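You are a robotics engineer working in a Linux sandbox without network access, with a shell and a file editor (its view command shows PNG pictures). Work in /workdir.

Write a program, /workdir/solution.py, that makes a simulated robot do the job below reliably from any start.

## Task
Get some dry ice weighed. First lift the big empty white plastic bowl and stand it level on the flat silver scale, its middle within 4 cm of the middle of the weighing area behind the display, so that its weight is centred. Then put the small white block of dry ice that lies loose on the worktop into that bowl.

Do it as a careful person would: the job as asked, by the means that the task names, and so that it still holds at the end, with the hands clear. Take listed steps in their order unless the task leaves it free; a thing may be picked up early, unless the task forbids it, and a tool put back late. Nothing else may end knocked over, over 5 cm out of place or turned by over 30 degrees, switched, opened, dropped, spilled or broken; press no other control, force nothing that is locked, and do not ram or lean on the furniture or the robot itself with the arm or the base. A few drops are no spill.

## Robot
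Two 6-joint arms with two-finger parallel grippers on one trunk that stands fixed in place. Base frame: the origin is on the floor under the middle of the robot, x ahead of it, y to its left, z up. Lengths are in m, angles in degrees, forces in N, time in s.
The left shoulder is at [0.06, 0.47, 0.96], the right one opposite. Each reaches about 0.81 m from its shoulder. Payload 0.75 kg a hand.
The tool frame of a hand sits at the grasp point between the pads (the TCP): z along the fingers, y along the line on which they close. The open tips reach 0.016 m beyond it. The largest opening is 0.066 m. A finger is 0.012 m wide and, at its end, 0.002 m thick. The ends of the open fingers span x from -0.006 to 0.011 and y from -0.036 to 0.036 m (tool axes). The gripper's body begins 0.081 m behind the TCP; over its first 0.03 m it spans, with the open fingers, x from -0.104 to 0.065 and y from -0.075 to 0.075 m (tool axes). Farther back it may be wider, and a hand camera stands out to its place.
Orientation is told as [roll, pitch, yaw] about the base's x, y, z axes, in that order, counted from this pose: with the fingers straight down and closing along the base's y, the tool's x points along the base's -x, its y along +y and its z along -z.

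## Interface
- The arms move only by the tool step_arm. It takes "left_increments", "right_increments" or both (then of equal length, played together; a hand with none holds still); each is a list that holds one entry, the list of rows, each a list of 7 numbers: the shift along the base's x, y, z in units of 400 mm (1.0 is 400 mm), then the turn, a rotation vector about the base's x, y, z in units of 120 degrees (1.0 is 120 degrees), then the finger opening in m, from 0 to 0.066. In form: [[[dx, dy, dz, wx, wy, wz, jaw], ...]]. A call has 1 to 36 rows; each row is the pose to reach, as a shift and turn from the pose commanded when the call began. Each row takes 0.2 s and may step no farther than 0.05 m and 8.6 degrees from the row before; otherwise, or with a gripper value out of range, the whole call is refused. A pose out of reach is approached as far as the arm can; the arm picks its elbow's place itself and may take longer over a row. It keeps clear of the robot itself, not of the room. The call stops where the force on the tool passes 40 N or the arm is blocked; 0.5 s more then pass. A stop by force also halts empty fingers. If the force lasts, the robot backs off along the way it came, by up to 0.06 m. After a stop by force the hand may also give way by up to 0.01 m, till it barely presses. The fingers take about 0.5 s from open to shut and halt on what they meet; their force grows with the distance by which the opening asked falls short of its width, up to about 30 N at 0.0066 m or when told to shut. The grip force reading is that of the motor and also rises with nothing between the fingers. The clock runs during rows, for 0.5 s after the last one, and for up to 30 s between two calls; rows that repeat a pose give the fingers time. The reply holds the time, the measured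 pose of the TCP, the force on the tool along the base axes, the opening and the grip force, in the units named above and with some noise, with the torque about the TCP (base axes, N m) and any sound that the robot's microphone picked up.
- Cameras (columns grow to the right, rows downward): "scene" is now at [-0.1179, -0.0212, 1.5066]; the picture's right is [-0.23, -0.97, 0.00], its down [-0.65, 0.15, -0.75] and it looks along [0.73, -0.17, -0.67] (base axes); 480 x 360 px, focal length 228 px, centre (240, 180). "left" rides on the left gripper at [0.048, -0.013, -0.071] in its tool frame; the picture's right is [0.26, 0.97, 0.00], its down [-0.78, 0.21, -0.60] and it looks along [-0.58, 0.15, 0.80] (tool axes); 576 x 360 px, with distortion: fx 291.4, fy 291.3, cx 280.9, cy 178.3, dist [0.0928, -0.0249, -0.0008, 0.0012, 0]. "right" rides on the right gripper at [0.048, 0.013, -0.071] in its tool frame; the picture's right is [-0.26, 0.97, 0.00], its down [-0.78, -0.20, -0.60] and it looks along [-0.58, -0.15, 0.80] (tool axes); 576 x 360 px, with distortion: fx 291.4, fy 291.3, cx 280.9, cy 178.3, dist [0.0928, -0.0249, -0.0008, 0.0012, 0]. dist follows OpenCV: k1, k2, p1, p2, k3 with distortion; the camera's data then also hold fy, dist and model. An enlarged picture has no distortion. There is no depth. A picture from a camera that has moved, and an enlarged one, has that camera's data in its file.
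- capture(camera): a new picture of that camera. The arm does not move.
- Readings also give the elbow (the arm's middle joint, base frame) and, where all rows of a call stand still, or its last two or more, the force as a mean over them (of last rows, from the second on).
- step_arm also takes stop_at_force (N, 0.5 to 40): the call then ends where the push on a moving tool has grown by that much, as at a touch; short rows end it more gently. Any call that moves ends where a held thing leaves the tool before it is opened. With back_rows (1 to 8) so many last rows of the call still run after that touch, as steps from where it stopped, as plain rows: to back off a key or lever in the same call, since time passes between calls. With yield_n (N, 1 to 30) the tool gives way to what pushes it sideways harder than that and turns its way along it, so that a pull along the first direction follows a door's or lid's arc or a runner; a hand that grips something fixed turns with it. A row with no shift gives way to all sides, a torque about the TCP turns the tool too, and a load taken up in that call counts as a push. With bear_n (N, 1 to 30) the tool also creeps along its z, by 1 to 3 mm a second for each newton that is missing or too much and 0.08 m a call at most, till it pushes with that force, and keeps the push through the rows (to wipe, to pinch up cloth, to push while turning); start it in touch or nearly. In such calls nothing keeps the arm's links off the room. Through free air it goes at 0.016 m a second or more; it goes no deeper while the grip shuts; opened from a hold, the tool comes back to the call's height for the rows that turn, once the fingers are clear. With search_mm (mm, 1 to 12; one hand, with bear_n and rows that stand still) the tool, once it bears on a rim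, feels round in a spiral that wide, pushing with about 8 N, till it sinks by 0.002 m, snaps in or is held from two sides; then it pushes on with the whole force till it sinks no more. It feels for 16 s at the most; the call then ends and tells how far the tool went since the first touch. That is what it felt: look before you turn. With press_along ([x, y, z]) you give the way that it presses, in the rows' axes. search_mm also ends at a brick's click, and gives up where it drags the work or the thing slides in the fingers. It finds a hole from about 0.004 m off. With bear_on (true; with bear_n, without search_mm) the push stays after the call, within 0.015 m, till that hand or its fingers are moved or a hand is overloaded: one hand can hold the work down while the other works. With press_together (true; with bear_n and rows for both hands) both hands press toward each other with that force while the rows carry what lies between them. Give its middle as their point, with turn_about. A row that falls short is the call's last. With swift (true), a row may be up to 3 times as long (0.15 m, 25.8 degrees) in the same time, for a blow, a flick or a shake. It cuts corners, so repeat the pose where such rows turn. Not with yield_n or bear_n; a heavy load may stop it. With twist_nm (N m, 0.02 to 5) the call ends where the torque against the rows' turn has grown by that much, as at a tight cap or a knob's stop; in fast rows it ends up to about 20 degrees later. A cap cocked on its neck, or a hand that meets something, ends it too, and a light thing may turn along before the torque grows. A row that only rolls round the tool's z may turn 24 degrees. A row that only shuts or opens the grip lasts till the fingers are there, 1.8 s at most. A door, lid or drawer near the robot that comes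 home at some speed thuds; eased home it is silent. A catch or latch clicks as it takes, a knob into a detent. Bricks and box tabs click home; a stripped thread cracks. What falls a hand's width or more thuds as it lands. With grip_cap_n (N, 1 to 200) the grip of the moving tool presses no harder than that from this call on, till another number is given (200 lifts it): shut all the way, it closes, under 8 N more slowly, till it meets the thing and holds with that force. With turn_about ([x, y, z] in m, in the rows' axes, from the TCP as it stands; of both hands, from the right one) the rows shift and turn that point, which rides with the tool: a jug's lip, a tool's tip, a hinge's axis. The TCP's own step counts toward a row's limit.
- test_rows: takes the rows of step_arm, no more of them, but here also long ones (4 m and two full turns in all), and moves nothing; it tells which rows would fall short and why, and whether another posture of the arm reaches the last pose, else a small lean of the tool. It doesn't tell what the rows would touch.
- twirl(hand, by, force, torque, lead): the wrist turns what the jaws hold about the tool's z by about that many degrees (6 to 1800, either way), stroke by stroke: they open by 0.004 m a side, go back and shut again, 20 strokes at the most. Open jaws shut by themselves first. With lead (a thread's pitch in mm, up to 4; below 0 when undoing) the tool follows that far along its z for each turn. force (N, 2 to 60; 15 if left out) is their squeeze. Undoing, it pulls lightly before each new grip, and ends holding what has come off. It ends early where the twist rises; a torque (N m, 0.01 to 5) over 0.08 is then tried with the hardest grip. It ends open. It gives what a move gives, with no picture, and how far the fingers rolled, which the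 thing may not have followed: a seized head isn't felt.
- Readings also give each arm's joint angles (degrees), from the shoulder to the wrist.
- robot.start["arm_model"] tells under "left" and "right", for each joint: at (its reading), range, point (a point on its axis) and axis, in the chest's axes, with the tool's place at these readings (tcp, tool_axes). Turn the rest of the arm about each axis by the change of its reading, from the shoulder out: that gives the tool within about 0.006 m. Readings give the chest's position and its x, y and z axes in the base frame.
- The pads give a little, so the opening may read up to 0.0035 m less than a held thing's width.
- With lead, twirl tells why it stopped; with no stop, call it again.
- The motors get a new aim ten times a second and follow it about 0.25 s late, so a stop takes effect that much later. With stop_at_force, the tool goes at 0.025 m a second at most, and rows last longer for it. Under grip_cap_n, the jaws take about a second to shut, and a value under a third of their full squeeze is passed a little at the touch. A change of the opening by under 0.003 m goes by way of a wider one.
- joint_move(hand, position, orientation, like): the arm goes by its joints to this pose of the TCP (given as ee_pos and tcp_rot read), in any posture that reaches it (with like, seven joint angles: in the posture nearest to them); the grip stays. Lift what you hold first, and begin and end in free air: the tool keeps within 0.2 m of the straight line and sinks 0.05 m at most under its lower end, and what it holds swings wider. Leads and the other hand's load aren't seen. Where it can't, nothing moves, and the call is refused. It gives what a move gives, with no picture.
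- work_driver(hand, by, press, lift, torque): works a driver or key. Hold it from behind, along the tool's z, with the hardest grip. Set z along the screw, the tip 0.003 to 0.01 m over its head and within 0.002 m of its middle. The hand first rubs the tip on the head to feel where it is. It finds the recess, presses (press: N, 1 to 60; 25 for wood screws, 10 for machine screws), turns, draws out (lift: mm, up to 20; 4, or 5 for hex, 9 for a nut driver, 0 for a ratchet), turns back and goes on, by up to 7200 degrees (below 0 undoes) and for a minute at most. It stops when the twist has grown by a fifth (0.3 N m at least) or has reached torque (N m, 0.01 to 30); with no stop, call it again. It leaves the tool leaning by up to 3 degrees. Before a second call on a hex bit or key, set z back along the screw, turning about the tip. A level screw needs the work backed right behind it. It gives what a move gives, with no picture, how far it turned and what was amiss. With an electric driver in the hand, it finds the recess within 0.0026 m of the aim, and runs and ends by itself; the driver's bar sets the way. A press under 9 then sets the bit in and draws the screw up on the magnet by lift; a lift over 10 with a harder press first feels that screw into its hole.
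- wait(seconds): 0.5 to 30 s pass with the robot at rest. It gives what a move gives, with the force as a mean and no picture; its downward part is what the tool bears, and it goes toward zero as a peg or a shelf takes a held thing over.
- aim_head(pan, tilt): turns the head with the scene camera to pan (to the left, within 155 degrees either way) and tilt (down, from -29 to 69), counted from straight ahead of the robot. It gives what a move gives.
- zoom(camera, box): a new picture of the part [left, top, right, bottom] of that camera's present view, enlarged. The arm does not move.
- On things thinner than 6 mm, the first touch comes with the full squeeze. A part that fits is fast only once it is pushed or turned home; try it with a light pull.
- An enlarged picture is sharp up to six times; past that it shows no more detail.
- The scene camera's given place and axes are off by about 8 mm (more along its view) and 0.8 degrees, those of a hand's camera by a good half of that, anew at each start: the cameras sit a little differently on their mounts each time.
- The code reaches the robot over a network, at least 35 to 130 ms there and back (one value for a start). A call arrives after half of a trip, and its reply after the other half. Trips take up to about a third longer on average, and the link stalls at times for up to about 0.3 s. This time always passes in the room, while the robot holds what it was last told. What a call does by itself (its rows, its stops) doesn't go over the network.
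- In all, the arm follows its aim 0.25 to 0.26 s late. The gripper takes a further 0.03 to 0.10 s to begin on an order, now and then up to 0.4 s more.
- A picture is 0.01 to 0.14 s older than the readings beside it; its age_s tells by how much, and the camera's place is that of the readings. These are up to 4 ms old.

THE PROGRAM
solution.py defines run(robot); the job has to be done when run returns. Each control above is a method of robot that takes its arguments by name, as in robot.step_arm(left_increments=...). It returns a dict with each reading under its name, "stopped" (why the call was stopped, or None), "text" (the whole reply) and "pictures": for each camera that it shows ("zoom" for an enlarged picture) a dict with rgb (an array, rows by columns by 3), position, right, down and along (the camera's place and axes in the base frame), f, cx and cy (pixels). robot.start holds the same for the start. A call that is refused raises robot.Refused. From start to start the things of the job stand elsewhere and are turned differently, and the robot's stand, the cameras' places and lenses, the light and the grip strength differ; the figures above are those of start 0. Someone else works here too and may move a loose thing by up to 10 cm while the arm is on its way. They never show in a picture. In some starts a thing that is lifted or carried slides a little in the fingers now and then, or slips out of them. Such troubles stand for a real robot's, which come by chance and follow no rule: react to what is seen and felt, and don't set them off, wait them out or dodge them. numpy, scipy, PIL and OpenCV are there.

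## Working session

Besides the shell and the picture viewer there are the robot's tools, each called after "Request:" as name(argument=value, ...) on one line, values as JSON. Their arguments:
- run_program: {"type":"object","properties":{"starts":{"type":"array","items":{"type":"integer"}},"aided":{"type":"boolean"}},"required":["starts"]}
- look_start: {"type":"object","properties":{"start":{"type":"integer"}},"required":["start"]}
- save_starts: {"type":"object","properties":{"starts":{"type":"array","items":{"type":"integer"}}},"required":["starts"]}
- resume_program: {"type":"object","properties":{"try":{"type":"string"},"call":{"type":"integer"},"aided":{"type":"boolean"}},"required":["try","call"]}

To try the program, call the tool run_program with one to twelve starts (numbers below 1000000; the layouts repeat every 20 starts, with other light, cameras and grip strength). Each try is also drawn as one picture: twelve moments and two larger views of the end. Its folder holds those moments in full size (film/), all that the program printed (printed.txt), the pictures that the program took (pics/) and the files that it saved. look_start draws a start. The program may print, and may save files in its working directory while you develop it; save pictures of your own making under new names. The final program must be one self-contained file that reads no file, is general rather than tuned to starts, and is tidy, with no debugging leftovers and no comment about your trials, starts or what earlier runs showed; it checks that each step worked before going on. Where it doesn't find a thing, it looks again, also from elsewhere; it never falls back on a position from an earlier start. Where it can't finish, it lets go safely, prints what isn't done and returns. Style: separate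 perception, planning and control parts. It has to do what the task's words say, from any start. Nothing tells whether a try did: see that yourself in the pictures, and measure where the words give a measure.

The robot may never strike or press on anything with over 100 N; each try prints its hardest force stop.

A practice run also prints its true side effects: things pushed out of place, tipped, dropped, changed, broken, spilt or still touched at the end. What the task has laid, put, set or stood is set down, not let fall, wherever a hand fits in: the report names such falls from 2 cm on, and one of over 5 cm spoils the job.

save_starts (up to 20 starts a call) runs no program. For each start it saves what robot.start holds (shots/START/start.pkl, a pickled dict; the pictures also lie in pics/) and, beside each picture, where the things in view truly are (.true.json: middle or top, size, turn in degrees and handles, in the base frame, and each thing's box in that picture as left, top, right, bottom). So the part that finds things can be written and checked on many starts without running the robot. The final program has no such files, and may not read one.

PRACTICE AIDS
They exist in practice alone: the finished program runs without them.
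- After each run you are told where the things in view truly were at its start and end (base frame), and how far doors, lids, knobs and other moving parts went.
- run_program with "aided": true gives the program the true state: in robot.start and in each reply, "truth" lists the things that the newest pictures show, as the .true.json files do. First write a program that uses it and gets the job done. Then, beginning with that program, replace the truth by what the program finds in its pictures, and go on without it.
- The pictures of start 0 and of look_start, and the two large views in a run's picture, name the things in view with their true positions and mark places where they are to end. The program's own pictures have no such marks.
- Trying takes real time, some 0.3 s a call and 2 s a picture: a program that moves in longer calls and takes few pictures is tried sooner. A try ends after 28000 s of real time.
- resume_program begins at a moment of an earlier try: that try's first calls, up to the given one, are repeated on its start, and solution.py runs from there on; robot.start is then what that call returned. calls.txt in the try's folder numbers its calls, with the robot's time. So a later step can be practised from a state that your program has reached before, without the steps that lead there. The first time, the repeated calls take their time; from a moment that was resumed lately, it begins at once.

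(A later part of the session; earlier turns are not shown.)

```bash
cd /workdir && cat parts/20_perception.py
```

```text
# =============================================================================
# Perception
# =============================================================================

WORK_AREA = ((0.16, 0.80), (-0.62, 0.66))       # the x and y that the hands can serve
HEAD_TILT = 45
HEAD_PANS = (0, -25, 25)


class View:
    """One picture, freed of distortion, with its camera and maps of its tone."""

    def __init__(self, picture, correction=0.0):
        self.camera = Pose(np.array(picture["position"], float) + correction,
                           np.column_stack([picture["right"], picture["down"], picture["along"]]))
        self.focal = np.array([picture["f"], picture.get("fy", picture["f"])])
        self.centre = np.array([picture["cx"], picture["cy"]]) - 0.5
        rgb = cv2.GaussianBlur(picture["rgb"].astype(np.float32), (0, 0), 0.7)
        filled = np.ones(rgb.shape[:2], np.float32)
        if picture.get("dist") is not None:
            lens = np.array([[self.focal[0], 0, self.centre[0]], [0, self.focal[1], self.centre[1]], [0, 0, 1]])
            rgb, filled = (cv2.undistort(image, lens, np.array(picture["dist"])) for image in (rgb, filled))
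        logs = np.log(rgb + 8)
        self.light = logs @ np.float32([0.3, 0.5, 0.2])
        self.warmth = logs @ np.float32([0.6, 0.4, -1.0])
        self.green = logs @ np.float32([-0.6, 1.0, -0.4])
        self.void = filled < 0.99
        self.glare = rgb.max(axis=2) > 250
        self.shade = np.percentile(self.light, 85) - self.light
        self.dark = self.shade > 1.0    # the robot is nearly black

    def depth(self, points):
        return (np.asarray(points) - self.camera.p) @ self.camera.z

    def project(self, points):
        local = self.camera.to_local(points)
        return self.centre + self.focal * local[..., :2] / np.maximum(local[..., 2:], 0.005)

    @staticmethod
    def sample(image, pixels, outside=np.nan):
        """The image's values at pixels that come as rows by columns by two."""
        return cv2.remap(image.astype(np.float32), np.clip(pixels, -9, 9999).astype(np.float32), None,
                         cv2.INTER_LINEAR, borderValue=outside)

    def covered_by(self, points, margin=0.004):
        """The mask of the pixels within the convex outline of these points."""
        mask = np.zeros(self.light.shape, np.uint8)
        pixels = np.clip(self.project(points), -9999, 9999).round().astype(np.int32)
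        cv2.fillConvexPoly(mask, cv2.convexHull(pixels), 1)
        reach = int(np.ceil(margin * self.focal[0] / max(self.depth(points).mean(), 0.05)))
        return cv2.dilate(mask, np.ones((2 * reach + 1,) * 2, np.uint8)) > 0

    def covered_by_arm(self, hand):
        """What is dim and near the arm's place in the picture; the light may fall on parts of it."""
        palm = hand.pose.to_world(hand_outline(hand.width))
        forearm = np.array([hand.pose.backed(WRIST_TO_TCP).p, hand.elbow])
        near = self.covered_by(palm, 0.025) | self.covered_by(forearm, 0.07)
        return near & ndimage.binary_dilation(self.shade > 0.55, iterations=2)

    def slid_to(self, pose, point, z):
        """The pose, slid along the line of sight until this point of it is at height z."""
        ray = point - self.camera.p
        return pose.shifted(ray * (z - point[2]) / ray[2])


def grid(area, cell):
    """Points of the floor plan over an area, as rows by columns by three."""
    x, y = np.meshgrid(*(np.arange(low, high + cell / 2, cell) for low, high in area), indexing="ij")
    return np.stack([x, y, np.zeros_like(x)], axis=-1)


def area_round(point, radius):
    return [(c - radius, c + radius) for c in point[:2]]


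def circle(radius, height, count=48):
    angles = np.linspace(0, 2 * np.pi, count, endpoint=False)
    return np.column_stack([radius * np.cos(angles), radius * np.sin(angles), np.full(count, height)])


def rounded_rectangle(size, radius, height, count=48):
    ring = circle(radius, height, count) @ turn(UP, 180 / count).T
    return ring + np.sign(ring) * [size[0] / 2 - radius, size[1] / 2 - radius, 0]


def evenly_spaced(ring, count):
    """Points along a closed line, and the piece of it on which each one lies."""
    closed = np.vstack([ring, ring[:1]])
    lengths = np.append(0, np.cumsum(np.linalg.norm(np.diff(closed, axis=0), axis=1)))
    at = (np.arange(count) + 0.5) / count * lengths[-1]
    return np.column_stack([np.interp(at, lengths, column) for column in closed.T]), np.searchsorted(lengths, at) - 1


@dataclass(frozen=True)
class Shape:
    """What a thing looks like, in its own frame."""
    parts: list             # the vertices of each of its convex parts
    surface: str            # white, metal or black
    lightness: float        # how far it stands out by being lighter, and by being less yellow
    coolness: float
    reach: float            # how far off a first guess may be
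    inner: np.ndarray = None    # pairs of points, just inside and just outside of it
    outer: np.ndarray = None

    def vertices(self, pose):
        return pose.to_world(np.vstack(self.parts))


def block_shape(size):
    levels = ((0.0005, 0.001), (0.0005, size[2] - 0.002), (0.0035, size[2]))
    return Shape([np.vstack([rounded_rectangle(size - inset, 0.002, height, 8) for inset, height in levels])],
                 "white", 2.0, 6.0, 0.008, circle(0.005, 0.017, 16), circle(0.032, 0.010, 16))


def fingertips_shape(opening):
    sections = (((-0.0014, 0.0082), 0.0014, TIP_REACH), ((-0.0073, 0.0141), 0.0154, -0.014))
    tip = np.array([[x, opening / 2 + y, z] for xs, thickness, z in sections for x in xs for y in (0, thickness)])
    return Shape([tip, tip * [1, -1, 1]], "black", -1.0, 0.0, 0.007)


BOWL = Shape([np.vstack([circle(*ring) for ring in rings]) for rings in
              ((BOWL_CREST, BOWL_SHOULDER, BOWL_SKIRT), (BOWL_FOOT, BOWL_KNEE, BOWL_INNER_EDGE))],
             "white", 2.0, 6.0, 0.014, circle(0.093, 0.068, 40), circle(0.114, 0.062, 40))
SCALE = Shape([np.vstack([rounded_rectangle(SCALE_SIZE, 0.021, height) for height in (0.0035, SCALE_SIZE[2])])],
              "metal", -1.5, 8.0, 0.014,
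              evenly_spaced(rounded_rectangle(SCALE_SIZE - 0.026, 0.010, SCALE_SIZE[2]), 40)[0],
              evenly_spaced(rounded_rectangle(SCALE_SIZE + 0.030, 0.030, 0.010), 40)[0])
ICE = block_shape(ICE_SIZE)
ICE_ON_END = block_shape(ICE_SIZE[::-1])
ICE_IN_BOWL = replace(ICE, lightness=4.0, coolness=0.0)


@dataclass
class Sighting:
    pose: Pose
    seen: float = 0.0       # the share of the outline that is in view
    support: float = 0.0    # the share of that along which the picture has an edge

    def holds(self, seen, support):
        return self.seen >= seen and self.support >= support


class Matcher:
    """Finds one shape in one view, by the step in tone along its outline."""

    def __init__(self, view, shape, hidden=False):
        self.view, self.shape = view, shape
        light, dark = view.light, view.dark
        if shape.surface == "metal":    # It glints and has thin black lines, neither of which is its outline.
            glint, line = (int(view.focal[0] / share) | 1 for share in (180, 70))
            light, dark = ndimage.grey_opening(light, glint), ndimage.binary_opening(dark, np.ones((line, line)))
        tone = np.where(view.void | hidden, np.nan, shape.lightness * light - shape.coolness * view.warmth)
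        self.inside = tone if shape.surface == "black" else np.where(dark, np.nan, tone)
        self.outside = self.inside if shape.surface == "metal" else tone

    def _steps(self, inner, outer):
        return self.view.sample(self.inside, inner) - self.view.sample(self.outside, outer)

    def scan(self, area, z, cell, count, yaws=(0,)):
        """The level poses in an area at which the shape stands out most all round."""
        places = grid(area, cell) + z * UP
        scores = []
        for yaw in yaws:
            steps = np.tanh(self._steps(*(self.view.project(places.reshape(-1, 1, 3) + probes @ turn(UP, yaw).T)
                                          for probes in (self.shape.inner, self.shape.outer))))
            score = np.nan_to_num(steps).mean(axis=1) / np.sqrt(np.isfinite(steps).mean(axis=1) + 0.1)
            scores.append(score.reshape(places.shape[:2]))
        score, which = np.max(scores, axis=0), np.argmax(scores, axis=0)
        peaks = np.argwhere((score == ndimage.maximum_filter(score, int(0.04 / cell) | 1)) & (score > 0.1))
        peaks = sorted(map(tuple, peaks), key=lambda peak: -score[peak])[:count]
        return [standing(*places[peak], yaws[which[peak]]) for peak in peaks]

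    def outline(self, pose):
        """Points of the thing on its outline, with the outward directions in the picture."""
        project = self.view.project
        parts = [pose.to_world(vertices) for vertices in self.shape.parts]
        rings = [part[cv2.convexHull(project(part).astype(np.float32), returnPoints=False)[:, 0]] for part in parts]
        found = []
        for ring in rings:
            points, piece = evenly_spaced(ring, 100)
            tangents = (np.roll(project(ring), -1, axis=0) - project(ring))[piece]
            normals = tangents[:, ::-1] * [1, -1] / np.linalg.norm(tangents, axis=1, keepdims=True)
            others = [project(other).astype(np.float32) for other in rings if other is not ring]
            free = [all(cv2.pointPolygonTest(other, pixel, False) < 0 for other in others)
                    for pixel in project(points).tolist()]
            found.append((points[free], normals[free]))
        return tuple(map(np.vstack, zip(*found)))

    def _edges(self, points, normals, reach):
        """Along each normal, the offset and the height of the likeliest step; and a pixel's size there."""
        pixel = np.maximum(self.view.depth(points), 0.02)[:, None] / self.view.focal[0]
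        offsets = np.linspace(-reach, reach, 25)
        half_width = np.maximum(max(reach / 5, 0.0008) / pixel, 1.3)
        steps = self._steps(*(self.view.project(points)[:, None] + (offsets / pixel + side * half_width)[..., None]
                              * normals[:, None] for side in (-1, 1)))
        seen = np.isfinite(steps[:, offsets <= 0]).mean(axis=1) > 0.9
        steps = np.clip(np.nan_to_num(steps), 0, None)
        best = np.argmax(np.sqrt(steps) * (1 - 0.3 * (offsets / reach) ** 2), axis=1)
        return offsets[best], np.where(seen, steps[np.arange(len(best)), best], np.nan), pixel[:, 0]

    def fit(self, pose, freedom, pivot=(0, 0, 0)):
        """Move the shape from a first guess until its outline lies on the picture's edges.

        freedom tells how far it is likely to be off along, and turned about, x, y and z.
        """
        view, spread, moved = self.view, np.array(freedom) * np.repeat([1, np.pi / 180], 3), np.zeros(6)
        for reach in self.shape.reach * np.array([1, 1, 0.7, 0.5, 0.35, 0.3, 0.3]):
            centre = pose.to_world(pivot)
            points, normals = self.outline(pose)
            offsets, heights, _ = self._edges(points, normals, reach)
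            aside = ((view.project(points) - view.centre) / view.focal * normals).sum(axis=1)
            outward = np.column_stack([normals, -aside]) @ view.camera.R.T
            slopes = np.hstack([outward, np.cross(points - centre, outward)]) * spread
            trust, step = np.clip(np.nan_to_num(heights), 0, 1) / 0.003 ** 2, np.zeros(6)
            for softness in (1.0, 0.5, 0.3, 0.2):
                weighted = slopes.T * trust / (1 + ((offsets - slopes @ step) / (softness * reach)) ** 2)
                step = np.linalg.solve(weighted @ slopes + np.eye(6), weighted @ offsets - moved)
            moved += step
            shift, spin = np.split(step * spread, 2)
            R = Rotation.from_rotvec(spin).as_matrix()
            pose = Pose(centre + shift + R @ (pose.p - centre), R @ pose.R)
        offsets, heights, pixel = self._edges(*self.outline(pose), 0.5 * self.shape.reach)
        on_edge = np.abs(offsets) < np.maximum(0.2 * self.shape.reach, 1.2 * pixel)
        seen = np.isfinite(heights)
        support = (on_edge * np.clip(np.nan_to_num(heights) / 0.4, 0, 1)).sum() / max(seen.sum(), 1)
        return Sighting(pose, float(seen.mean()), float(support))


def best_of(sightings):
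    return max(sightings, key=lambda s: s.support * np.sqrt(s.seen), default=Sighting(None))


def match_bowl(view, near, radius, freedom, hidden=False, tilts=(), pivot=(0, 0, 0)):
    """Try the expected pose first, then other places, heights and tilts round it."""
    matcher = Matcher(view, BOWL, hidden)
    first = matcher.fit(near, freedom, pivot)
    if first.holds(0.4, 0.92):
        return first
    places = [place for level in (near.shifted(rise * UP) for rise in (0, -0.018, 0.018))
              for place in [level] + matcher.scan(area_round(level.p, radius), level.p[2], 0.006, 2)]
    turns = [np.eye(3)] + [turn(heading_vector(heading), tilt) for tilt in tilts for heading in range(0, 360, 90)]
    return best_of([matcher.fit(Pose(place.p, R @ near.R), freedom, pivot) for place in places for R in turns])


def match_scale(view, guesses, hidden):
    matcher = Matcher(view, SCALE, hidden)
    found = best_of([matcher.fit(guess, (0.03, 0.03, 0.015, 0, 0, 20)) for guess in guesses])
    return view.slid_to(found.pose, found.pose.p + 0.015 * UP, WORKTOP_Z + 0.015) if found.holds(0.2, 0.7) else None


def match_ice(view, near, radius, height_freedom, hidden=False, shapes=(ICE, ICE_ON_END)):
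    hidden = hidden | ndimage.binary_dilation(view.dark, iterations=2)
    matchers = [Matcher(view, shape, hidden) for shape in shapes]
    places = [near] + matchers[0].scan(area_round(near.p, radius), near.p[2], 0.004, 4)
    sightings = [(matcher.shape, matcher.fit(standing(*place.p, yaw), (0.03, 0.03, height_freedom, 0, 0, 40)))
                 for matcher in matchers for place in places for yaw in range(0, 180, 30)]
    return best_of([sighting for shape, sighting in sightings if has_plain_top(view, shape, sighting.pose)])


def match_fingertips(view, hand, opening):
    """Where the camera sees the empty hand."""
    shape = fingertips_shape(opening)
    ends = [view.covered_by(hand.to_world(part[:4]), 0.018) for part in shape.parts]
    matcher = Matcher(view, shape, ~np.any(ends, axis=0))
    seeds = [hand.shifted(hand.R @ [x, y, 0]) for x in (-0.007, 0, 0.007) for y in (-0.005, 0.005)]
    return best_of([matcher.fit(seed, (0.01, 0.01, 0.01, 0, 0, 0)) for seed in seeds])


def has_plain_top(view, shape, pose):
    """Unlike glints in glass, the block's top is of one even tone."""
    top = np.vstack([shape.parts[0][-8:] * [share, share, 1] for share in (0.2, 0.45, 0.7)])
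    light = view.sample(view.light, view.project(pose.to_world(top))[None], 0.0)
    return np.subtract(*np.percentile(light, [85, 15])) < 0.2


def is_whiter_than_round_it(view, ice):
    """The block is less yellow than the worktop, or else much lighter than what it lies on."""
    inner, outer = (view.project(ice.to_world(probes))[None] for probes in (ICE.inner, ICE.outer))
    warmer, lighter = (view.sample(tone, inner) - view.sample(tone, outer) for tone in (view.warmth, view.light))
    return np.mean((warmer < -0.06) | (lighter > 0.35)) > 0.55


def with_display_behind(view, scale):
    """The scale's pose, turned so that its green display lies toward its -x."""
    display = grid(((-0.098, -0.068), (-0.04, 0.04)), 0.004) + SCALE_SIZE[2] * UP
    turned = Pose(scale.p, turn(UP, 180) @ scale.R)
    return max((scale, turned), key=lambda pose: np.percentile(
        view.sample(view.green, view.project(pose.to_world(display)), -1.0), 90))


def support_height(scale, point):
    on_scale = scale is not None and (np.abs(scale.to_local(point)[:2]) < SCALE_SIZE[:2] / 2).all()
    return WORKTOP_Z + on_scale * SCALE_SIZE[2]


class Clutter:
    """A floor plan of where other things stand on the worktop, or hide it."""
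    CELL = 0.005
    DOUBT = 0.018   # what only may be glass counts as so much farther off than what surely stands there

    def __init__(self, view):
        self.places = grid(WORK_AREA, self.CELL) + WORKTOP_Z * UP
        self.solid = self.glass = np.zeros(self.places.shape[:2], bool)
        self.room = np.ones(self.solid.shape)
        profile = np.nanmedian(view.sample(view.light + 2 * view.warmth, view.project(self.places[:50])), axis=1)
        self.front_edge = self.places[np.nanargmax(profile[3:] - profile[:-3]), 0, 0] + 0.03

    def update(self, view, hidden):
        """Take in an overview. Behind the job's own things, what was seen before stays."""
        pixels = view.project(self.places)
        warmth, green, light = (view.sample(tone, pixels, 0.0) for tone in (view.warmth, view.green, view.light))
        seen = (view.sample(hidden, pixels, 1.0) == 0) & (self.places[..., 0] > self.front_edge + 0.03)
        near = seen & (self.places[..., 0] < self.front_edge + 0.25)
        coloured = (np.abs(warmth - np.median(warmth[near])) > 0.10) | (np.abs(green - np.median(green[near])) > 0.06)
        glare = view.sample(view.glare, pixels, 0.0) > 0.5
        # Clear glass shows only by its faint lines; a black line is a cord that lies flat.
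        lines = ndimage.black_tophat(light, 5)
        cord = ndimage.binary_dilation(lines > 0.28, iterations=4)
        faint = (lines > 0.07) & ~cord & ndimage.binary_erosion(seen, iterations=3)
        self.solid = np.where(seen, self._footprint(seen & coloured & ~glare), self.solid)
        self.glass = np.where(seen, self._footprint(seen & ndimage.binary_closing(faint, np.ones((7, 7)))), self.glass)
        self.room = np.minimum(self._distances(self.solid), self._distances(self.glass) + self.DOUBT)

    @staticmethod
    def _footprint(mask):
        """Only a thing's front is sure to show, so it is taken to reach 5 cm farther back."""
        return ndimage.maximum_filter1d(ndimage.binary_opening(mask, np.ones((3, 3))), 11, axis=0, origin=5)

    def _distances(self, mask):
        return ndimage.distance_transform_edt(~mask) * self.CELL if mask.any() else np.ones(mask.shape)

    def distance(self, points):
        cells = (np.asarray(points)[:, :2] - self.places[0, 0, :2]) / self.CELL
        return ndimage.map_coordinates(self.room, cells.T, order=1, mode="nearest") - self.CELL / 2


@dataclass
class Scene:
    """Where the things were last seen."""
    bowl: Pose = None
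    scale: Pose = None
    ice: Pose = None
    ice_in_view: bool = False
    ice_in_bowl: bool = False
    clutter: Clutter = None

    def hidden_in(self, view, margin=0.004):
        return view.covered_by(BOWL.vertices(self.bowl), margin)


class Eyes:
    """Takes the pictures and finds the job's things in them."""

    def __init__(self, robot):
        self.robot = robot
        self.overview = None
        self.height_error = 0.0     # of the head camera
        self.fingertips = dict.fromkeys(("left", "right"), Sighting(standing(0, 0, 0), support=0.7))

    def _capture(self, camera, correction=0.0):
        return View(self.robot.capture(camera=camera)["pictures"][camera], correction)

    def _view_from(self, hand):
        """How the camera really sits on the hand shows by where it sees the fingertips."""
        view = self._capture(hand.name, hand.correction)
        if not hand.holds_something:
            tips = match_fingertips(view, hand.pose, hand.width)
            tips.pose = hand.pose.inverse() @ tips.pose
            if tips.holds(0.35, self.fingertips[hand.name].support - 0.02) and np.linalg.norm(tips.pose.p) < 0.018:
                self.fingertips[hand.name] = tips
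        view.camera = view.camera.shifted(-hand.pose.R @ self.fingertips[hand.name].pose.p)
        return view

    def _close_up(self, point, half_width):
        view = self.overview
        half_size = np.array(view.light.shape[::-1]) / 2
        half = half_size * np.clip(half_width * view.focal[0] / view.depth(point) / half_size[0], 1 / 6, 1)
        middle = np.clip(view.project(point), half, 2 * half_size - half)
        box = [int(round(edge)) for edge in (*(middle - half), *(middle + half))]
        return View(self.robot.zoom(camera="scene", box=box)["pictures"]["zoom"])

    # ---- By the head camera, with the hands out of the way ----

    def survey(self, scene):
        """Bring the scene up to date. Tells whether bowl and scale were found."""
        for pan in HEAD_PANS:
            self.robot.aim_head(pan=pan, tilt=HEAD_TILT)
            self.overview = self._capture("scene")
            view, bowl = self._find_bowl()
            scale = bowl and self._find_scale(bowl, scene.scale)
            if scale:
                break
        else:
            return False
        scene.scale, scene.bowl = scale, self._at_rest(view, bowl, scale)
        scene.clutter = scene.clutter or Clutter(self.overview)
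        ice = self._ice_in_bowl(view, bowl)
        scene.ice_in_bowl = ice is not None
        ice = ice or self._find_loose_ice(scene)
        scene.ice, scene.ice_in_view = ice or scene.ice, ice is not None
        things = [(BOWL, scene.bowl), (SCALE, scale)] + [(ICE, ice)] * scene.ice_in_view
        scene.clutter.update(self.overview, np.any([self.overview.covered_by(shape.vertices(pose), 0.005)
                                                    for shape, pose in things], axis=0))
        return True

    def _find_bowl(self):
        for guess in Matcher(self.overview, BOWL).scan(WORK_AREA, WORKTOP_Z + 0.01, 0.008, 3):
            view = self._close_up(guess.p + 0.04 * UP, 0.19)
            found = match_bowl(view, guess, 0.03, (0.03, 0.03, 0.03, 10, 10, 0), tilts=(12,))
            if found.holds(0.5, 0.65):
                return view, found.pose
        return None, None

    def _at_rest(self, view, bowl, scale):
        """A picture tells direction better than distance, so a level bowl is slid onto what bears it.

        A tilted one is slid by as much as a level one was.
        """
        middle = bowl.to_world([0, 0, 0.05])
        if angle_between(bowl.z, UP) > LEVEL:
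            return view.slid_to(bowl, middle, middle[2] - self.height_error)
        high = view.slid_to(bowl, middle, WORKTOP_Z + SCALE_SIZE[2] + 0.05)
        rest = view.slid_to(bowl, middle, support_height(scale, high.p) + 0.05)
        self.height_error = bowl.p[2] - rest.p[2]
        return standing(*rest.p)

    def _find_scale(self, bowl, last):
        matcher = Matcher(self.overview, SCALE, self.overview.covered_by(BOWL.vertices(bowl)))
        guesses = matcher.scan(WORK_AREA, WORKTOP_Z, 0.01, 3, range(0, 180, 12))
        for guess in [last] * (last is not None) + guesses:
            view = self._close_up(guess.p, 0.19)
            scale = match_scale(view, [guess], view.covered_by(BOWL.vertices(bowl)))
            if scale is not None:
                return scale if guess is last else with_display_behind(view, scale)
        return None

    @staticmethod
    def _ice_in_bowl(view, bowl):
        outside = ~view.covered_by(bowl.to_world(circle(*BOWL_INNER_EDGE)), 0)
        found = match_ice(view, bowl.shifted(BOWL_FLOOR * UP), 0.07, 0.004, outside, [ICE_IN_BOWL])
        return found.pose if found.holds(0.4, 0.45) else None

    def _find_loose_ice(self, scene):
        area = ((scene.clutter.front_edge, WORK_AREA[0][1]), WORK_AREA[1])
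        matcher = Matcher(self.overview, ICE, scene.hidden_in(self.overview))
        guesses = matcher.scan(area, WORKTOP_Z, 0.005, 12)
        guesses = sorted(guesses, key=self._plainness, reverse=True)[:4] + [scene.ice] * (scene.ice is not None)
        return next(filter(None, (self.ice_near(scene, guess, 0.03) for guess in guesses)), None)

    def _plainness(self, guess):
        """How well the overview shows a white spot here, on a plain ground."""
        view = self.overview
        inner, outer = (view.project(guess.to_world(probes))[None] for probes in (ICE.inner, ICE.outer))
        tone = ICE.lightness * view.light - ICE.coolness * view.warmth
        spot, ground = view.sample(tone, inner, 0.0).mean(), view.sample(tone, outer, 0.0)
        return min(spot - np.median(ground), 1.0) - np.mean(np.abs(ground - np.median(ground)))

    # ---- By the head camera, with a hand at work. None means not seen. ----

    def ice_near(self, scene, expected, radius):
        view = self._close_up(expected.p, radius + 0.03)
        found = match_ice(view, expected, radius, 0.015, scene.hidden_in(view))
        if not (found.holds(0.6, 0.88) and is_whiter_than_round_it(view, found.pose)):
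            return None
        middle = found.pose.p + 0.01 * UP
        high = view.slid_to(found.pose, middle, WORKTOP_Z + SCALE_SIZE[2] + 0.01)
        return view.slid_to(found.pose, middle, support_height(scene.scale, high.p) + 0.01)

    def bowl_near(self, hand, expected, radius):
        view = self._close_up(expected.p + 0.04 * UP, radius + 0.14)
        found = match_bowl(view, expected, radius, (0.03, 0.03, 0.015, 0, 0, 0), view.covered_by_arm(hand))
        middle = np.array([0, 0, 0.05])
        if found.holds(0.2, 0.7):
            return view.slid_to(found.pose, found.pose.to_world(middle), expected.to_world(middle)[2])
        return None

    def scale_near(self, hand, expected, bowl):
        view = self._close_up(expected.p, 0.24)
        hidden = view.covered_by(BOWL.vertices(bowl), 0.008) | view.covered_by_arm(hand)
        yaws = heading_of(expected.R[:, 0]) + np.arange(-30, 31, 10)
        return match_scale(view, [expected], hidden) or match_scale(
            view, Matcher(view, SCALE, hidden).scan(area_round(expected.p, 0.12), WORKTOP_Z, 0.008, 3, yaws), hidden)

    def held_bowl(self, hand, expected):
        """The carried bowl; the hand's height stands in for its distance."""
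        view = self._close_up(expected.p + 0.04 * UP, 0.2)
        found = match_bowl(view, expected, 0.04, (0.02, 0.02, 0.02, 7, 7, 0), view.covered_by_arm(hand), (12,), RIM_PINCH)
        if found.holds(0.2, 0.6):
            return view.slid_to(found.pose, found.pose.to_world(RIM_PINCH), expected.to_world(RIM_PINCH)[2])
        return None

    # ---- By a hand's camera: things as that hand's readings place them ----

    def bowl_from_hand(self, hand, expected, radius, carried=None):
        """A carried block hides part of the bowl."""
        view = self._view_from(hand)
        hidden = carried is not None and view.covered_by(ICE.vertices(carried), 0.008)
        pivot = RIM_PINCH if carried is None else np.zeros(3)
        found = match_bowl(view, expected, radius, (0.03, 0.03, 0.012, 4, 4, 0), hidden, pivot=pivot)
        return found.pose if found.holds(0.18, 0.8) else None

    def ice_from_hand(self, hand, expected, radius):
        """Of the block's two like ends, the one nearer to the expected turn is its x."""
        view = self._view_from(hand)
        found = match_ice(view, expected, radius, 0.02)
        if found.holds(0.6, 0.75) and is_whiter_than_round_it(view, found.pose):
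            return Pose(found.pose.p, turn(UP, 180 * (found.pose.R[:, 0] @ expected.R[:, 0] < 0)) @ found.pose.R)
        return None
```

```bash
cd /workdir && cat parts/10_geometry.py parts/30_planning.py
```

```text
"""Stand the white bowl on the scale, then put the block of dry ice into it.

The program looks, decides what is still to do, does that one step and looks
again. The head camera finds the things; the hand cameras guide the last
centimetres, since the arms' readings are some degrees off.

Parts: shapes and geometry, perception, planning, control, the job.
"""
import contextlib
import itertools
from dataclasses import dataclass, replace

import cv2
import numpy as np
from scipy import ndimage
from scipy.spatial.transform import Rotation

# =============================================================================
# Shapes and geometry (m, degrees)
# =============================================================================

UP = np.array([0.0, 0.0, 1.0])
WORKTOP_Z = 0.90

# The bowl's circles as (radius, height over its foot).
BOWL_FOOT = (0.062, 0.0)
BOWL_KNEE = (0.0825, 0.016)
BOWL_INNER_EDGE = (0.0885, 0.067)
BOWL_CREST = (0.097, 0.070)
BOWL_SHOULDER = (0.1025, 0.067)
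BOWL_SKIRT = (0.104, 0.0555)
BOWL_RADIUS = BOWL_SKIRT[0]
BOWL_HEIGHT = BOWL_CREST[1]
BOWL_FLOOR = 0.003
RIM_PINCH = np.array([-0.095, 0.0, 0.062])  # where the fingers' middle line crosses the rim
LEVEL = 4.0                 # a bowl that seems tilted by less stands flat

SCALE_SIZE = np.array([0.219, 0.163, 0.019])
PAN_OFFSET = 0.018          # from the scale's middle, away from the display
ICE_SIZE = np.array([0.035, 0.020, 0.021])

TIP_REACH = 0.016           # of the fingers beyond the TCP
WRIST_TO_TCP = 0.20
FULL_OPENING = 0.066
FINGERS_DOWN = np.diag([-1.0, 1.0, -1.0])


def unit(v):
    return v / max(np.linalg.norm(v), 1e-12)


def heading_vector(heading):
    return np.array([np.cos(np.radians(heading)), np.sin(np.radians(heading)), 0.0])


def heading_of(v):
    return float(np.degrees(np.arctan2(v[1], v[0])))


def turn(axis, angle):
    return Rotation.from_rotvec(unit(np.asarray(axis, float)) * angle, degrees=True).as_matrix()


def turn_between(a, b):
    """The smallest rotation that takes direction a to direction b."""
    axis = np.cross(a, b)
    return turn(axis, np.degrees(np.arctan2(np.linalg.norm(axis), a @ b)))


def angle_between(a, b):
    return float(np.degrees(np.arccos(np.clip(unit(a) @ unit(b), -1, 1))))


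def flat_distance(a, b):
    return float(np.linalg.norm((a - b)[:2]))


@dataclass(frozen=True)
class Pose:
    """A place and its axes (the columns of R)."""
    p: np.ndarray
    R: np.ndarray

    @property
    def z(self):
        return self.R[:, 2]

    def __matmul__(self, other):
        return Pose(self.p + self.R @ other.p, self.R @ other.R)

    def inverse(self):
        return Pose(-self.R.T @ self.p, self.R.T)

    def to_world(self, points):
        return self.p + np.asarray(points) @ self.R.T

    def to_local(self, points):
        return (np.asarray(points) - self.p) @ self.R

    def shifted(self, shift):
        return Pose(self.p + shift, self.R)

    def backed(self, distance):
        return self.shifted(-distance * self.z)

    def turn_to(self, other):
        return Rotation.from_matrix(other.R @ self.R.T).as_rotvec(degrees=True)

    def toward(self, other, share):
        part = Rotation.from_rotvec(share * self.turn_to(other), degrees=True).as_matrix()
        return Pose(self.p + share * (other.p - self.p), part @ self.R)


def standing(x, y, z=WORKTOP_Z, yaw=0.0):
    """The pose of a level thing; a thing's origin is the middle of its foot."""
    return Pose(np.array([x, y, z], float), turn(UP, yaw))


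def pan_middle(scale):
    """The scale's x axis points from the display to the weighing area."""
    return scale.to_world([PAN_OFFSET, 0.0, SCALE_SIZE[2]])


def hand_outline(opening):
    """Points on the hand's surface in its tool frame, without the fingertips."""
    def block(near, far, count):
        shares = np.array(list(itertools.product(*(np.linspace(0, 1, n) for n in count))))
        shares = shares[((shares == 0) | (shares == 1)).any(axis=1)]
        u, v, w = shares.T[:, :, None]
        x0, x1, y0, y1, z = ((1 - w) * np.array(near) + w * np.array(far)).T
        return np.column_stack([x0 + u[:, 0] * (x1 - x0), y0 + v[:, 0] * (y1 - y0), z])

    half = opening / 2
    finger = np.vstack([
        block((-0.009, 0.012, half, half + 0.009, -0.002), (-0.02, 0.02, half, half + 0.028, -0.05), (3, 2, 5)),
        block((-0.02, 0.02, half, half + 0.028, -0.06), (-0.02, 0.022, half, half + 0.03, -0.074), (3, 3, 2))])
    rail = block((-0.025, 0.033, -0.075, 0.075, -0.078), (-0.025, 0.033, -0.075, 0.075, -0.11), (4, 10, 2))
    camera = block((0.044, 0.066, -0.026, 0.026, -0.067), (0.044, 0.066, -0.026, 0.026, -0.1), (2, 4, 2))
    bracket = block((-0.106, -0.06, -0.022, 0.022, -0.083), (-0.11, -0.06, -0.022, 0.022, -0.13), (4, 3, 3))
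    wrist = block((-0.03, 0.03, -0.03, 0.03, -0.13), (-0.03, 0.03, -0.03, 0.03, -0.23), (3, 3, 4))
    return np.vstack([finger, finger * [1, -1, 1], rail, camera, bracket, wrist])


def poses_along(waypoints, step, angle_step):
    """Evenly spaced poses after the first waypoint, through all the others."""
    poses = []
    for a, b in zip(waypoints, waypoints[1:]):
        count = int(np.ceil(max(np.linalg.norm(b.p - a.p) / step,
                                np.linalg.norm(a.turn_to(b)) / angle_step, 1)))
        poses += [a.toward(b, k / count) for k in range(1, count + 1)]
    return poses


# =============================================================================
# Planning
# =============================================================================

RIM_LEAN = 29.0                 # the outer fingertip then props the bowl's wall
RIM_DEPTH = 0.024
RIM_OPENING = 0.052
RIM_STANDOFF = 0.085
BOWL_LIFT = 0.020               # over the scale's top
BOWL_CARRY_Z = WORKTOP_Z + SCALE_SIZE[2] + BOWL_LIFT
LANDING_TILT = 1.5              # far side first: that way the bowl can pivot in the grip
BOWL_STRIDE = 0.06
ICE_STANDOFF = 0.09
TIP_GAP = 0.003
RELEASE_GAP = 0.014
CLUTTER_HEIGHT = 0.21
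TRAVEL_Z = 1.13
SPARE_REACH = 0.020             # a nearly straight arm reads friction as a large force,
EASY_REACH = 0.036              # so more is kept where the hand is free to lean
WIDE_BERTH = 0.07
ROOMY = 0.016                   # clearance that the errors of sight and readings don't use up


class ArmModel:
    """The reach and the wrist's limits of one arm."""

    def __init__(self, start, name):
        model = start["arm_model"][name]
        points = np.array(model["point"]) + start["chest position"]
        self.name = name
        self.side = 1 if name == "left" else -1
        self.shoulder = points[1]
        self.upper = np.linalg.norm(points[3] - points[1])
        self.fore = np.linalg.norm(points[5] - points[3])
        self.max_bend = model["range"][5][1]
        self.max_roll = model["range"][6][1]
        self.rest = Pose(np.array([0.21, 0.44 * self.side, 1.17]), FINGERS_DOWN)

    def posture(self, pose):
        """The spare reach, and the swivel, bend and roll of the wrist."""
        span = pose.p - WRIST_TO_TCP * pose.z - self.shoulder
        length = np.linalg.norm(span)
        cosine = (self.fore ** 2 + length ** 2 - self.upper ** 2) / (2 * self.fore * length)
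        slope = angle_between(UP, span) + np.degrees(np.arccos(np.clip(cosine, -1, 1)))
        m = (turn(UP, heading_of(span)) @ turn([0, 1, 0], slope)).T @ pose.R
        swivel, roll = np.degrees(np.arctan2([m[1, 2], m[2, 1]], [m[0, 2], -m[2, 0]]))
        return self.upper + self.fore - length, swivel, angle_between(UP, m[:, 2]), roll

    def spare(self, pose):
        """The reach left over at this pose; below zero if it can't be taken."""
        spare, swivel, bend, roll = self.posture(pose)
        usable = abs(swivel) < 90 and 12 < bend < self.max_bend - 4 and abs(roll) < self.max_roll - 20
        return spare if usable else -1.0

    def leaned_into_reach(self, pose):
        """The pose with its fingers pointing just as far outward as the reach asks."""
        axis = np.cross(pose.p - self.shoulder, UP)
        leaned = [Pose(pose.p, turn(axis, lean) @ pose.R) for lean in range(0, 50, 3)]
        return next((pose for pose in leaned if self.spare(pose) >= EASY_REACH), None) or max(leaned, key=self.spare)

    def free_path(self, waypoints, step):
        """Poses through the waypoints in free air, where the hand may lean as it needs."""
        path = waypoints[:1]
        for waypoint in waypoints[1:]:
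            path += self._unwound(path[-1], waypoint)
        return [self.leaned_into_reach(pose) for pose in poses_along(path, step, 15)]

    def high_road(self, start, end):
        """Up, over everything and down again."""
        corners = [Pose(np.array([*pose.p[:2], max(pose.p[2], TRAVEL_Z)]), pose.R) for pose in (start, end)]
        return self.free_path([start, *corners, end], 0.06)

    def _unwound(self, a, b):
        """Waypoints from a to b on which the wrist rolls the way that its stops allow."""
        roll = self.posture(self.leaned_into_reach(b))[3] - self.posture(self.leaned_into_reach(a))[3]
        if abs(roll) < 120:
            return [b]
        start = Pose(a.p, a.R @ turn(UP, roll / 2))
        end = Pose(b.p, b.R @ turn(UP, -roll / 2))
        return [start.toward(end, 0.5), b]


def distance_to_bowl(bowl, points):
    local = bowl.to_local(points)
    section = np.column_stack([np.hypot(local[:, 0], local[:, 1]), local[:, 2]])
    profile = np.array([BOWL_FOOT, BOWL_KNEE, BOWL_INNER_EDGE, BOWL_CREST, BOWL_SHOULDER, BOWL_SKIRT])
    distances = []
    for a, b in zip(profile, profile[1:]):
        share = np.clip((section - a) @ (b - a) / ((b - a) @ (b - a)), 0, 1)
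        distances.append(np.linalg.norm(section - a - share[:, None] * (b - a), axis=1))
    return np.min(distances, axis=0) - 0.002


def distance_to_scale(scale, points):
    beyond = np.abs(scale.to_local(points) - [0, 0, SCALE_SIZE[2] / 2]) - SCALE_SIZE / 2
    return np.linalg.norm(np.maximum(beyond, 0), axis=1) + np.minimum(beyond.max(axis=1), 0)


@dataclass
class Obstacles:
    """What a hand has to keep clear of."""
    clutter: Clutter
    scale: Pose
    bowl: Pose = None

    def _from_clutter(self, points):
        return np.maximum(self.clutter.distance(points), points[:, 2] - WORKTOP_Z - CLUTTER_HEIGHT)

    def clearance(self, poses, outline):
        points = np.vstack([pose.to_world(outline) for pose in poses])
        distances = [points[:, 2] - WORKTOP_Z + 0.01, distance_to_scale(self.scale, points) + 0.005,
                     self._from_clutter(points)]
        if self.bowl is not None:
            distances.append(distance_to_bowl(self.bowl, points))
        return float(np.min(distances))

    def berth(self, poses, outline):
        """The room to the clutter. A hand that has not been aligned yet may be centimetres off."""
        return min(float(self._from_clutter(np.vstack([pose.to_world(outline) for pose in poses])).min()), WIDE_BERTH)


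def merit(spare, clearance):
    """Reach and room count up to a comfortable margin; a lack of either counts heavily."""
    return (min(spare, 0.04) + 4 * min(spare - SPARE_REACH, 0)
            + 2 * min(clearance, 0.03) + 4 * min(clearance - 0.012, 0))


def rim_grip(bowl, heading, side):
    """The hand's pose on the rim, from which the bowl's middle lies toward heading."""
    along = heading_vector(heading)
    inward = unit(along - (along @ bowl.z) * bowl.z)
    sine, cosine = np.sin(np.radians(RIM_LEAN)), np.cos(np.radians(RIM_LEAN))
    z = inward * sine - bowl.z * cosine
    y = side * (inward * cosine + bowl.z * sine)
    pinch = bowl.p + RIM_PINCH[0] * inward + RIM_PINCH[2] * bowl.z
    return Pose(pinch + RIM_DEPTH * z, np.column_stack([np.cross(y, z), y, z]))


def bowl_goal(scale, clutter):
    """The middle of the weighing area, eased a little away from anything close."""
    middle = pan_middle(scale)
    shifts = [np.zeros(3)] + [0.01 * heading_vector(heading) for heading in range(0, 360, 30)]
    return middle + max(shifts, key=lambda shift: min(clutter.distance([middle + shift])[0], BOWL_RADIUS + 0.03)
                        - 0.3 * np.linalg.norm(shift))


def bowl_route(start, goal, clutter):
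    """Stations for the bowl's middle: round the clutter, and always over the worktop."""
    start, goal = (np.array([*point[:2], BOWL_CARRY_Z]) for point in (start, goal))

    def stations(corners, stride):
        waypoints = [Pose(point, np.eye(3)) for point in (start, *corners, goal)]
        return np.array([pose.p for pose in poses_along(waypoints, stride, 90)])

    def worth(corners):
        points = stations(corners, 0.01)
        room = np.minimum(clutter.distance(points) - BOWL_RADIUS, 0.035)
        footing = np.minimum(points[:, 0] - clutter.front_edge - BOWL_FOOT[0] - 0.015, 0)
        return 2 * room.mean() + room.min() + 3 * footing.min() - 0.001 * len(points)

    routes = [[]]
    if flat_distance(start, goal) > 0.08:
        for x, first, last in itertools.product(goal[0] - np.arange(0, 0.16, 0.015), (0.05, 0.25), (0.7, 0.9)):
            routes.append([np.array([x, start[1] + share * (goal[1] - start[1]), BOWL_CARRY_Z])
                           for share in (first, last)])
    return [start, *stations(max(routes, key=worth), BOWL_STRIDE)]


@dataclass
class BowlPlan:
    arm: ArmModel
    stations: list      # level poses of the carried bowl, x from the hand to its middle

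    @property
    def heading(self):
        return heading_of(self.stations[0].R[:, 0])

    def grip(self, bowl):
        return rim_grip(bowl, self.heading, self.arm.side)


def plan_bowl(arms, scene, goal, tried):
    """Choose the arm, the place on the rim and how the hand swings round on the way.

    The hand had best end beside the bowl, where it doesn't hide it from the head.
    """
    route = bowl_route(scene.bowl.p, goal, scene.clutter)
    obstacles, outline = Obstacles(scene.clutter, scene.scale), hand_outline(RIM_OPENING)
    best, best_worth = None, -np.inf
    for arm, first, last in itertools.product(arms, range(-75, 76, 15), range(-90, 91, 15)):
        if abs(last - first) > 20 * (len(route) - 1):
            continue
        plan = BowlPlan(arm, [standing(*point, yaw) for point, yaw in zip(route, np.linspace(first, last, len(route)))])
        approach = [plan.grip(scene.bowl).backed(distance) for distance in (RIM_STANDOFF, 0)]
        carry = [rim_grip(station, heading_of(station.R[:, 0]), arm.side) for station in plan.stations]
        poses = [*approach, *carry, carry[-1].backed(RIM_STANDOFF)]
        spare = min(arm.spare(pose) for pose in poses)
        if spare < 0.005:
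            continue
        hiding = max(45 + arm.side * (last - heading_of(goal)), 0)
        repeats = sum(other.arm is arm and abs(other.heading - first) < 10 for other in tried)
        worth = (merit(spare, obstacles.clearance(poses, outline)) + 0.5 * obstacles.berth(approach, outline)
                 - 4e-4 * hiding - 0.01 * repeats - 1e-4 * abs(first) - 1.5e-4 * abs(last - first))
        if worth > best_worth:
            best, best_worth = plan, worth
    return best


@dataclass
class IcePlan:
    arm: ArmModel
    quarter: int        # the fingers close across the block's width (even) or length (odd)
    pitch: float
    roll: float
    clearance: float = 0.0

    @property
    def width(self):
        return ICE_SIZE[0 if self.quarter % 2 else 1]

    @property
    def opening(self):
        return min(self.width + 0.032, FULL_OPENING)

    def grip(self, ice):
        """The hand's pose on the block, with the fingertips just over what it lies on."""
        R = (ice.R @ turn(UP, 90 * self.quarter) @ turn([0, 1, 0], self.pitch)
             @ turn([1, 0, 0], self.roll) @ FINGERS_DOWN)
        tips = np.array([[x, y * self.opening / 2, TIP_REACH] for x in (-0.005, 0.009) for y in (-1, 1)])
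        p = ice.p - R @ [0.003, 0.0, 0.006]
        p[2] = ice.p[2] + TIP_GAP - (tips @ R.T)[:, 2].min()
        return Pose(p, R)

    def lookout(self, ice):
        """The pose from which the hand's camera has the block well in its picture."""
        pose = self.grip(ice).backed(ICE_STANDOFF)
        return pose.shifted(0.022 * pose.R[:, 0])


def plan_ice_pick(arms, ice, obstacles, tried=(), quarters=range(4)):
    """Choose the arm and the lean of the hand that leave the most room."""
    best, best_worth = None, -np.inf
    for arm, quarter, pitch, roll in itertools.product(arms, quarters, range(-49, 50, 7), (0, -8, 8)):
        plan = IcePlan(arm, quarter, pitch, roll)
        grip = plan.grip(ice)
        poses = [grip.backed(distance) for distance in (0, 0.02, 0.045)] + [plan.lookout(ice)]
        spare = min(arm.spare(pose) for pose in poses)
        if spare < 0.005:
            continue
        outline = hand_outline(plan.opening)
        plan.clearance = obstacles.clearance(poses, outline)
        repeats = sum(other.arm is arm and other.quarter == quarter and abs(other.pitch - pitch) < 10 for other in tried)
        worth = (merit(spare, plan.clearance) + 0.25 * obstacles.berth(poses[-1:], outline) - 0.01 * repeats
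                 - 3e-4 * abs(pitch) - 2e-3 * abs(roll) - 0.02 * (quarter % 2) - 4e-5 * abs(arm.posture(grip)[3]))
        if worth > best_worth:
            best, best_worth = plan, worth
    return best


@dataclass
class Landing:
    """The hand's poses over and at the place where it sets the block down."""
    over: Pose
    release: Pose
    yaw: float = 0.0


def plan_ice_release(pick, ice, obstacles, yaws=range(-180, 180, 20)):
    """Over the rim and onto the bowl's floor, with the block nearly level."""
    arm, grip, bowl = pick.arm, pick.grip(ice), obstacles.bowl
    held = grip.inverse() @ ice
    upright = Pose(grip.p, turn_between(grip.z, -UP) @ grip.R)
    lean = angle_between(grip.z, -UP)
    outward = unit((bowl.p - arm.shoulder) * [1, 1, 0])
    outline = hand_outline(pick.width + RELEASE_GAP)
    corners = held.to_world([[x * ICE_SIZE[0] / 2, y * ICE_SIZE[1] / 2, 0] for x in (-1, 1) for y in (-1, 1)])
    best, best_worth = None, -np.inf
    for offset, yaw, share, extra in itertools.product((0.01, 0, -0.012, -0.025), yaws, (0, 0.35, 0.7), range(0, 29, 7)):
        R = turn(np.cross(outward, UP), extra) @ turn(UP, yaw) @ grip.toward(upright, share).R
        p = bowl.p + offset * outward - R @ held.p
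        p[2] = bowl.p[2] + BOWL_FLOOR - (corners @ R.T)[:, 2].min()
        release = Pose(p, R)
        spare = arm.spare(release)
        if spare < 0.005:
            continue
        over = arm.leaned_into_reach(release.shifted((BOWL_HEIGHT + 0.022) * UP))
        spare = min(spare, arm.spare(over) + 0.02, arm.spare(over.toward(release, 0.5)) + 0.01)
        clearance = obstacles.clearance([over.toward(release, s) for s in (0, 0.5, 0.8, 1)], outline)
        worth = (merit(spare, clearance) - 8e-4 * (share * lean + extra) - 0.25 * abs(offset)
                 - 1e-4 * abs(arm.posture(release)[3] - arm.posture(grip)[3]))
        if worth > best_worth:
            best, best_worth = Landing(over, release, yaw), worth
    return best


def plan_ice_parking(pick, scene):
    """The nearest place where the block is out of the bowl's way."""
    arm, ice, grip = pick.arm, scene.ice, pick.grip(scene.ice)
    goal = bowl_goal(scene.scale, scene.clutter)
    places = grid(area_round(ice.p, 0.26), 0.02).reshape(-1, 3) + WORKTOP_Z * UP
    route = np.array(bowl_route(scene.bowl.p, goal, scene.clutter))
    free = ((np.linalg.norm(places[:, None, :2] - route[:, :2], axis=2).min(axis=1) > BOWL_RADIUS + 0.12)
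            & (scene.clutter.distance(places) > 0.09) & (places[:, 0] > scene.clutter.front_edge + 0.08))
    obstacles, outline = Obstacles(scene.clutter, scene.scale, scene.bowl), hand_outline(FULL_OPENING)
    for place in sorted(places[free], key=lambda place: flat_distance(place, ice.p)):
        release = grip.shifted(place - ice.p)
        over = release.shifted(0.035 * UP)
        if min(arm.spare(release), arm.spare(over)) > SPARE_REACH and obstacles.clearance([over], outline) > ROOMY:
            return Landing(over, release)
    return None


def low_road(arm, start, end, obstacles):
    """Carry the block low, so that it can't fall far, and rise only where something is in the way."""
    outline = np.vstack([hand_outline(ICE_SIZE[0]), circle(0.02, TIP_REACH + 0.004, 8)])
    needed = min(0.02, obstacles.clearance([start], outline), obstacles.clearance([end], outline)) - 0.002
    poses, heights, z = arm.free_path([start, Pose(np.append(end.p[:2], start.p[2]), end.R)], 0.03), [], start.p[2]
    for pose in poses:
        while z < TRAVEL_Z and obstacles.clearance([pose.shifted((z - start.p[2]) * UP)], outline) < needed:
            z += 0.01
        heights.append(z)
    raised = [Pose(np.append(pose.p[:2], z), pose.R) for pose, z in zip([start] + poses, heights + [max(z, end.p[2])])]
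    return [*raised, end]


def plan_lookout(arms, spot, obstacles):
    """An arm and a high pose, well beside all clutter, from which its camera sees this spot."""
    outline = hand_outline(FULL_OPENING)
    best, best_worth = None, 0.0
    for arm, yaw, lean in itertools.product(arms, range(-180, 180, 30), (0, 15, 30)):
        R = turn(np.cross(spot - arm.shoulder, UP), lean) @ turn(UP, yaw) @ FINGERS_DOWN
        pose = Pose(spot + R @ [0.04, 0, -0.19], R)
        eye = pose.to_world([0.048, 0, -0.071])
        sight = distance_to_bowl(obstacles.bowl, np.linspace(spot + 0.01 * UP, eye, 40)).min()
        room = min(obstacles.clutter.distance(pose.to_world(outline)).min() - 0.06,
                   obstacles.clearance([pose], outline) - 0.025)
        worth = min(arm.spare(pose) - 0.01, room, 0.03) * min(sight, 0.04) * (sight > 0)
        if worth > best_worth:
            best, best_worth = (arm, pose), worth
    return best


def hiding_places(scene):
    """Where the block may lie out of the head camera's sight."""
    beside = [scene.bowl.p * [1, 1, 0] + WORKTOP_Z * UP + 0.15 * heading_vector(heading) for heading in (40, 0, -50)]
    return [scene.ice.p] * (scene.ice is not None) + beside


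def is_bowl_placed(scene):
    return flat_distance(scene.bowl.p, pan_middle(scene.scale)) < 0.028 and angle_between(scene.bowl.z, UP) < LEVEL


def is_ice_in_the_way(arms, scene):
    """Would the bowl pass over the block, or leave too little room to pick it up?"""
    goal = bowl_goal(scene.scale, scene.clutter)
    now, then = (plan_ice_pick(arms, scene.ice, Obstacles(scene.clutter, scene.scale, bowl))
                 for bowl in (scene.bowl, standing(*goal)))
    if now is None or now.clearance < 0:
        return False
    return flat_distance(goal, scene.ice.p) < BOWL_RADIUS + 0.02 or then.clearance < min(ROOMY, now.clearance - 0.003)
```

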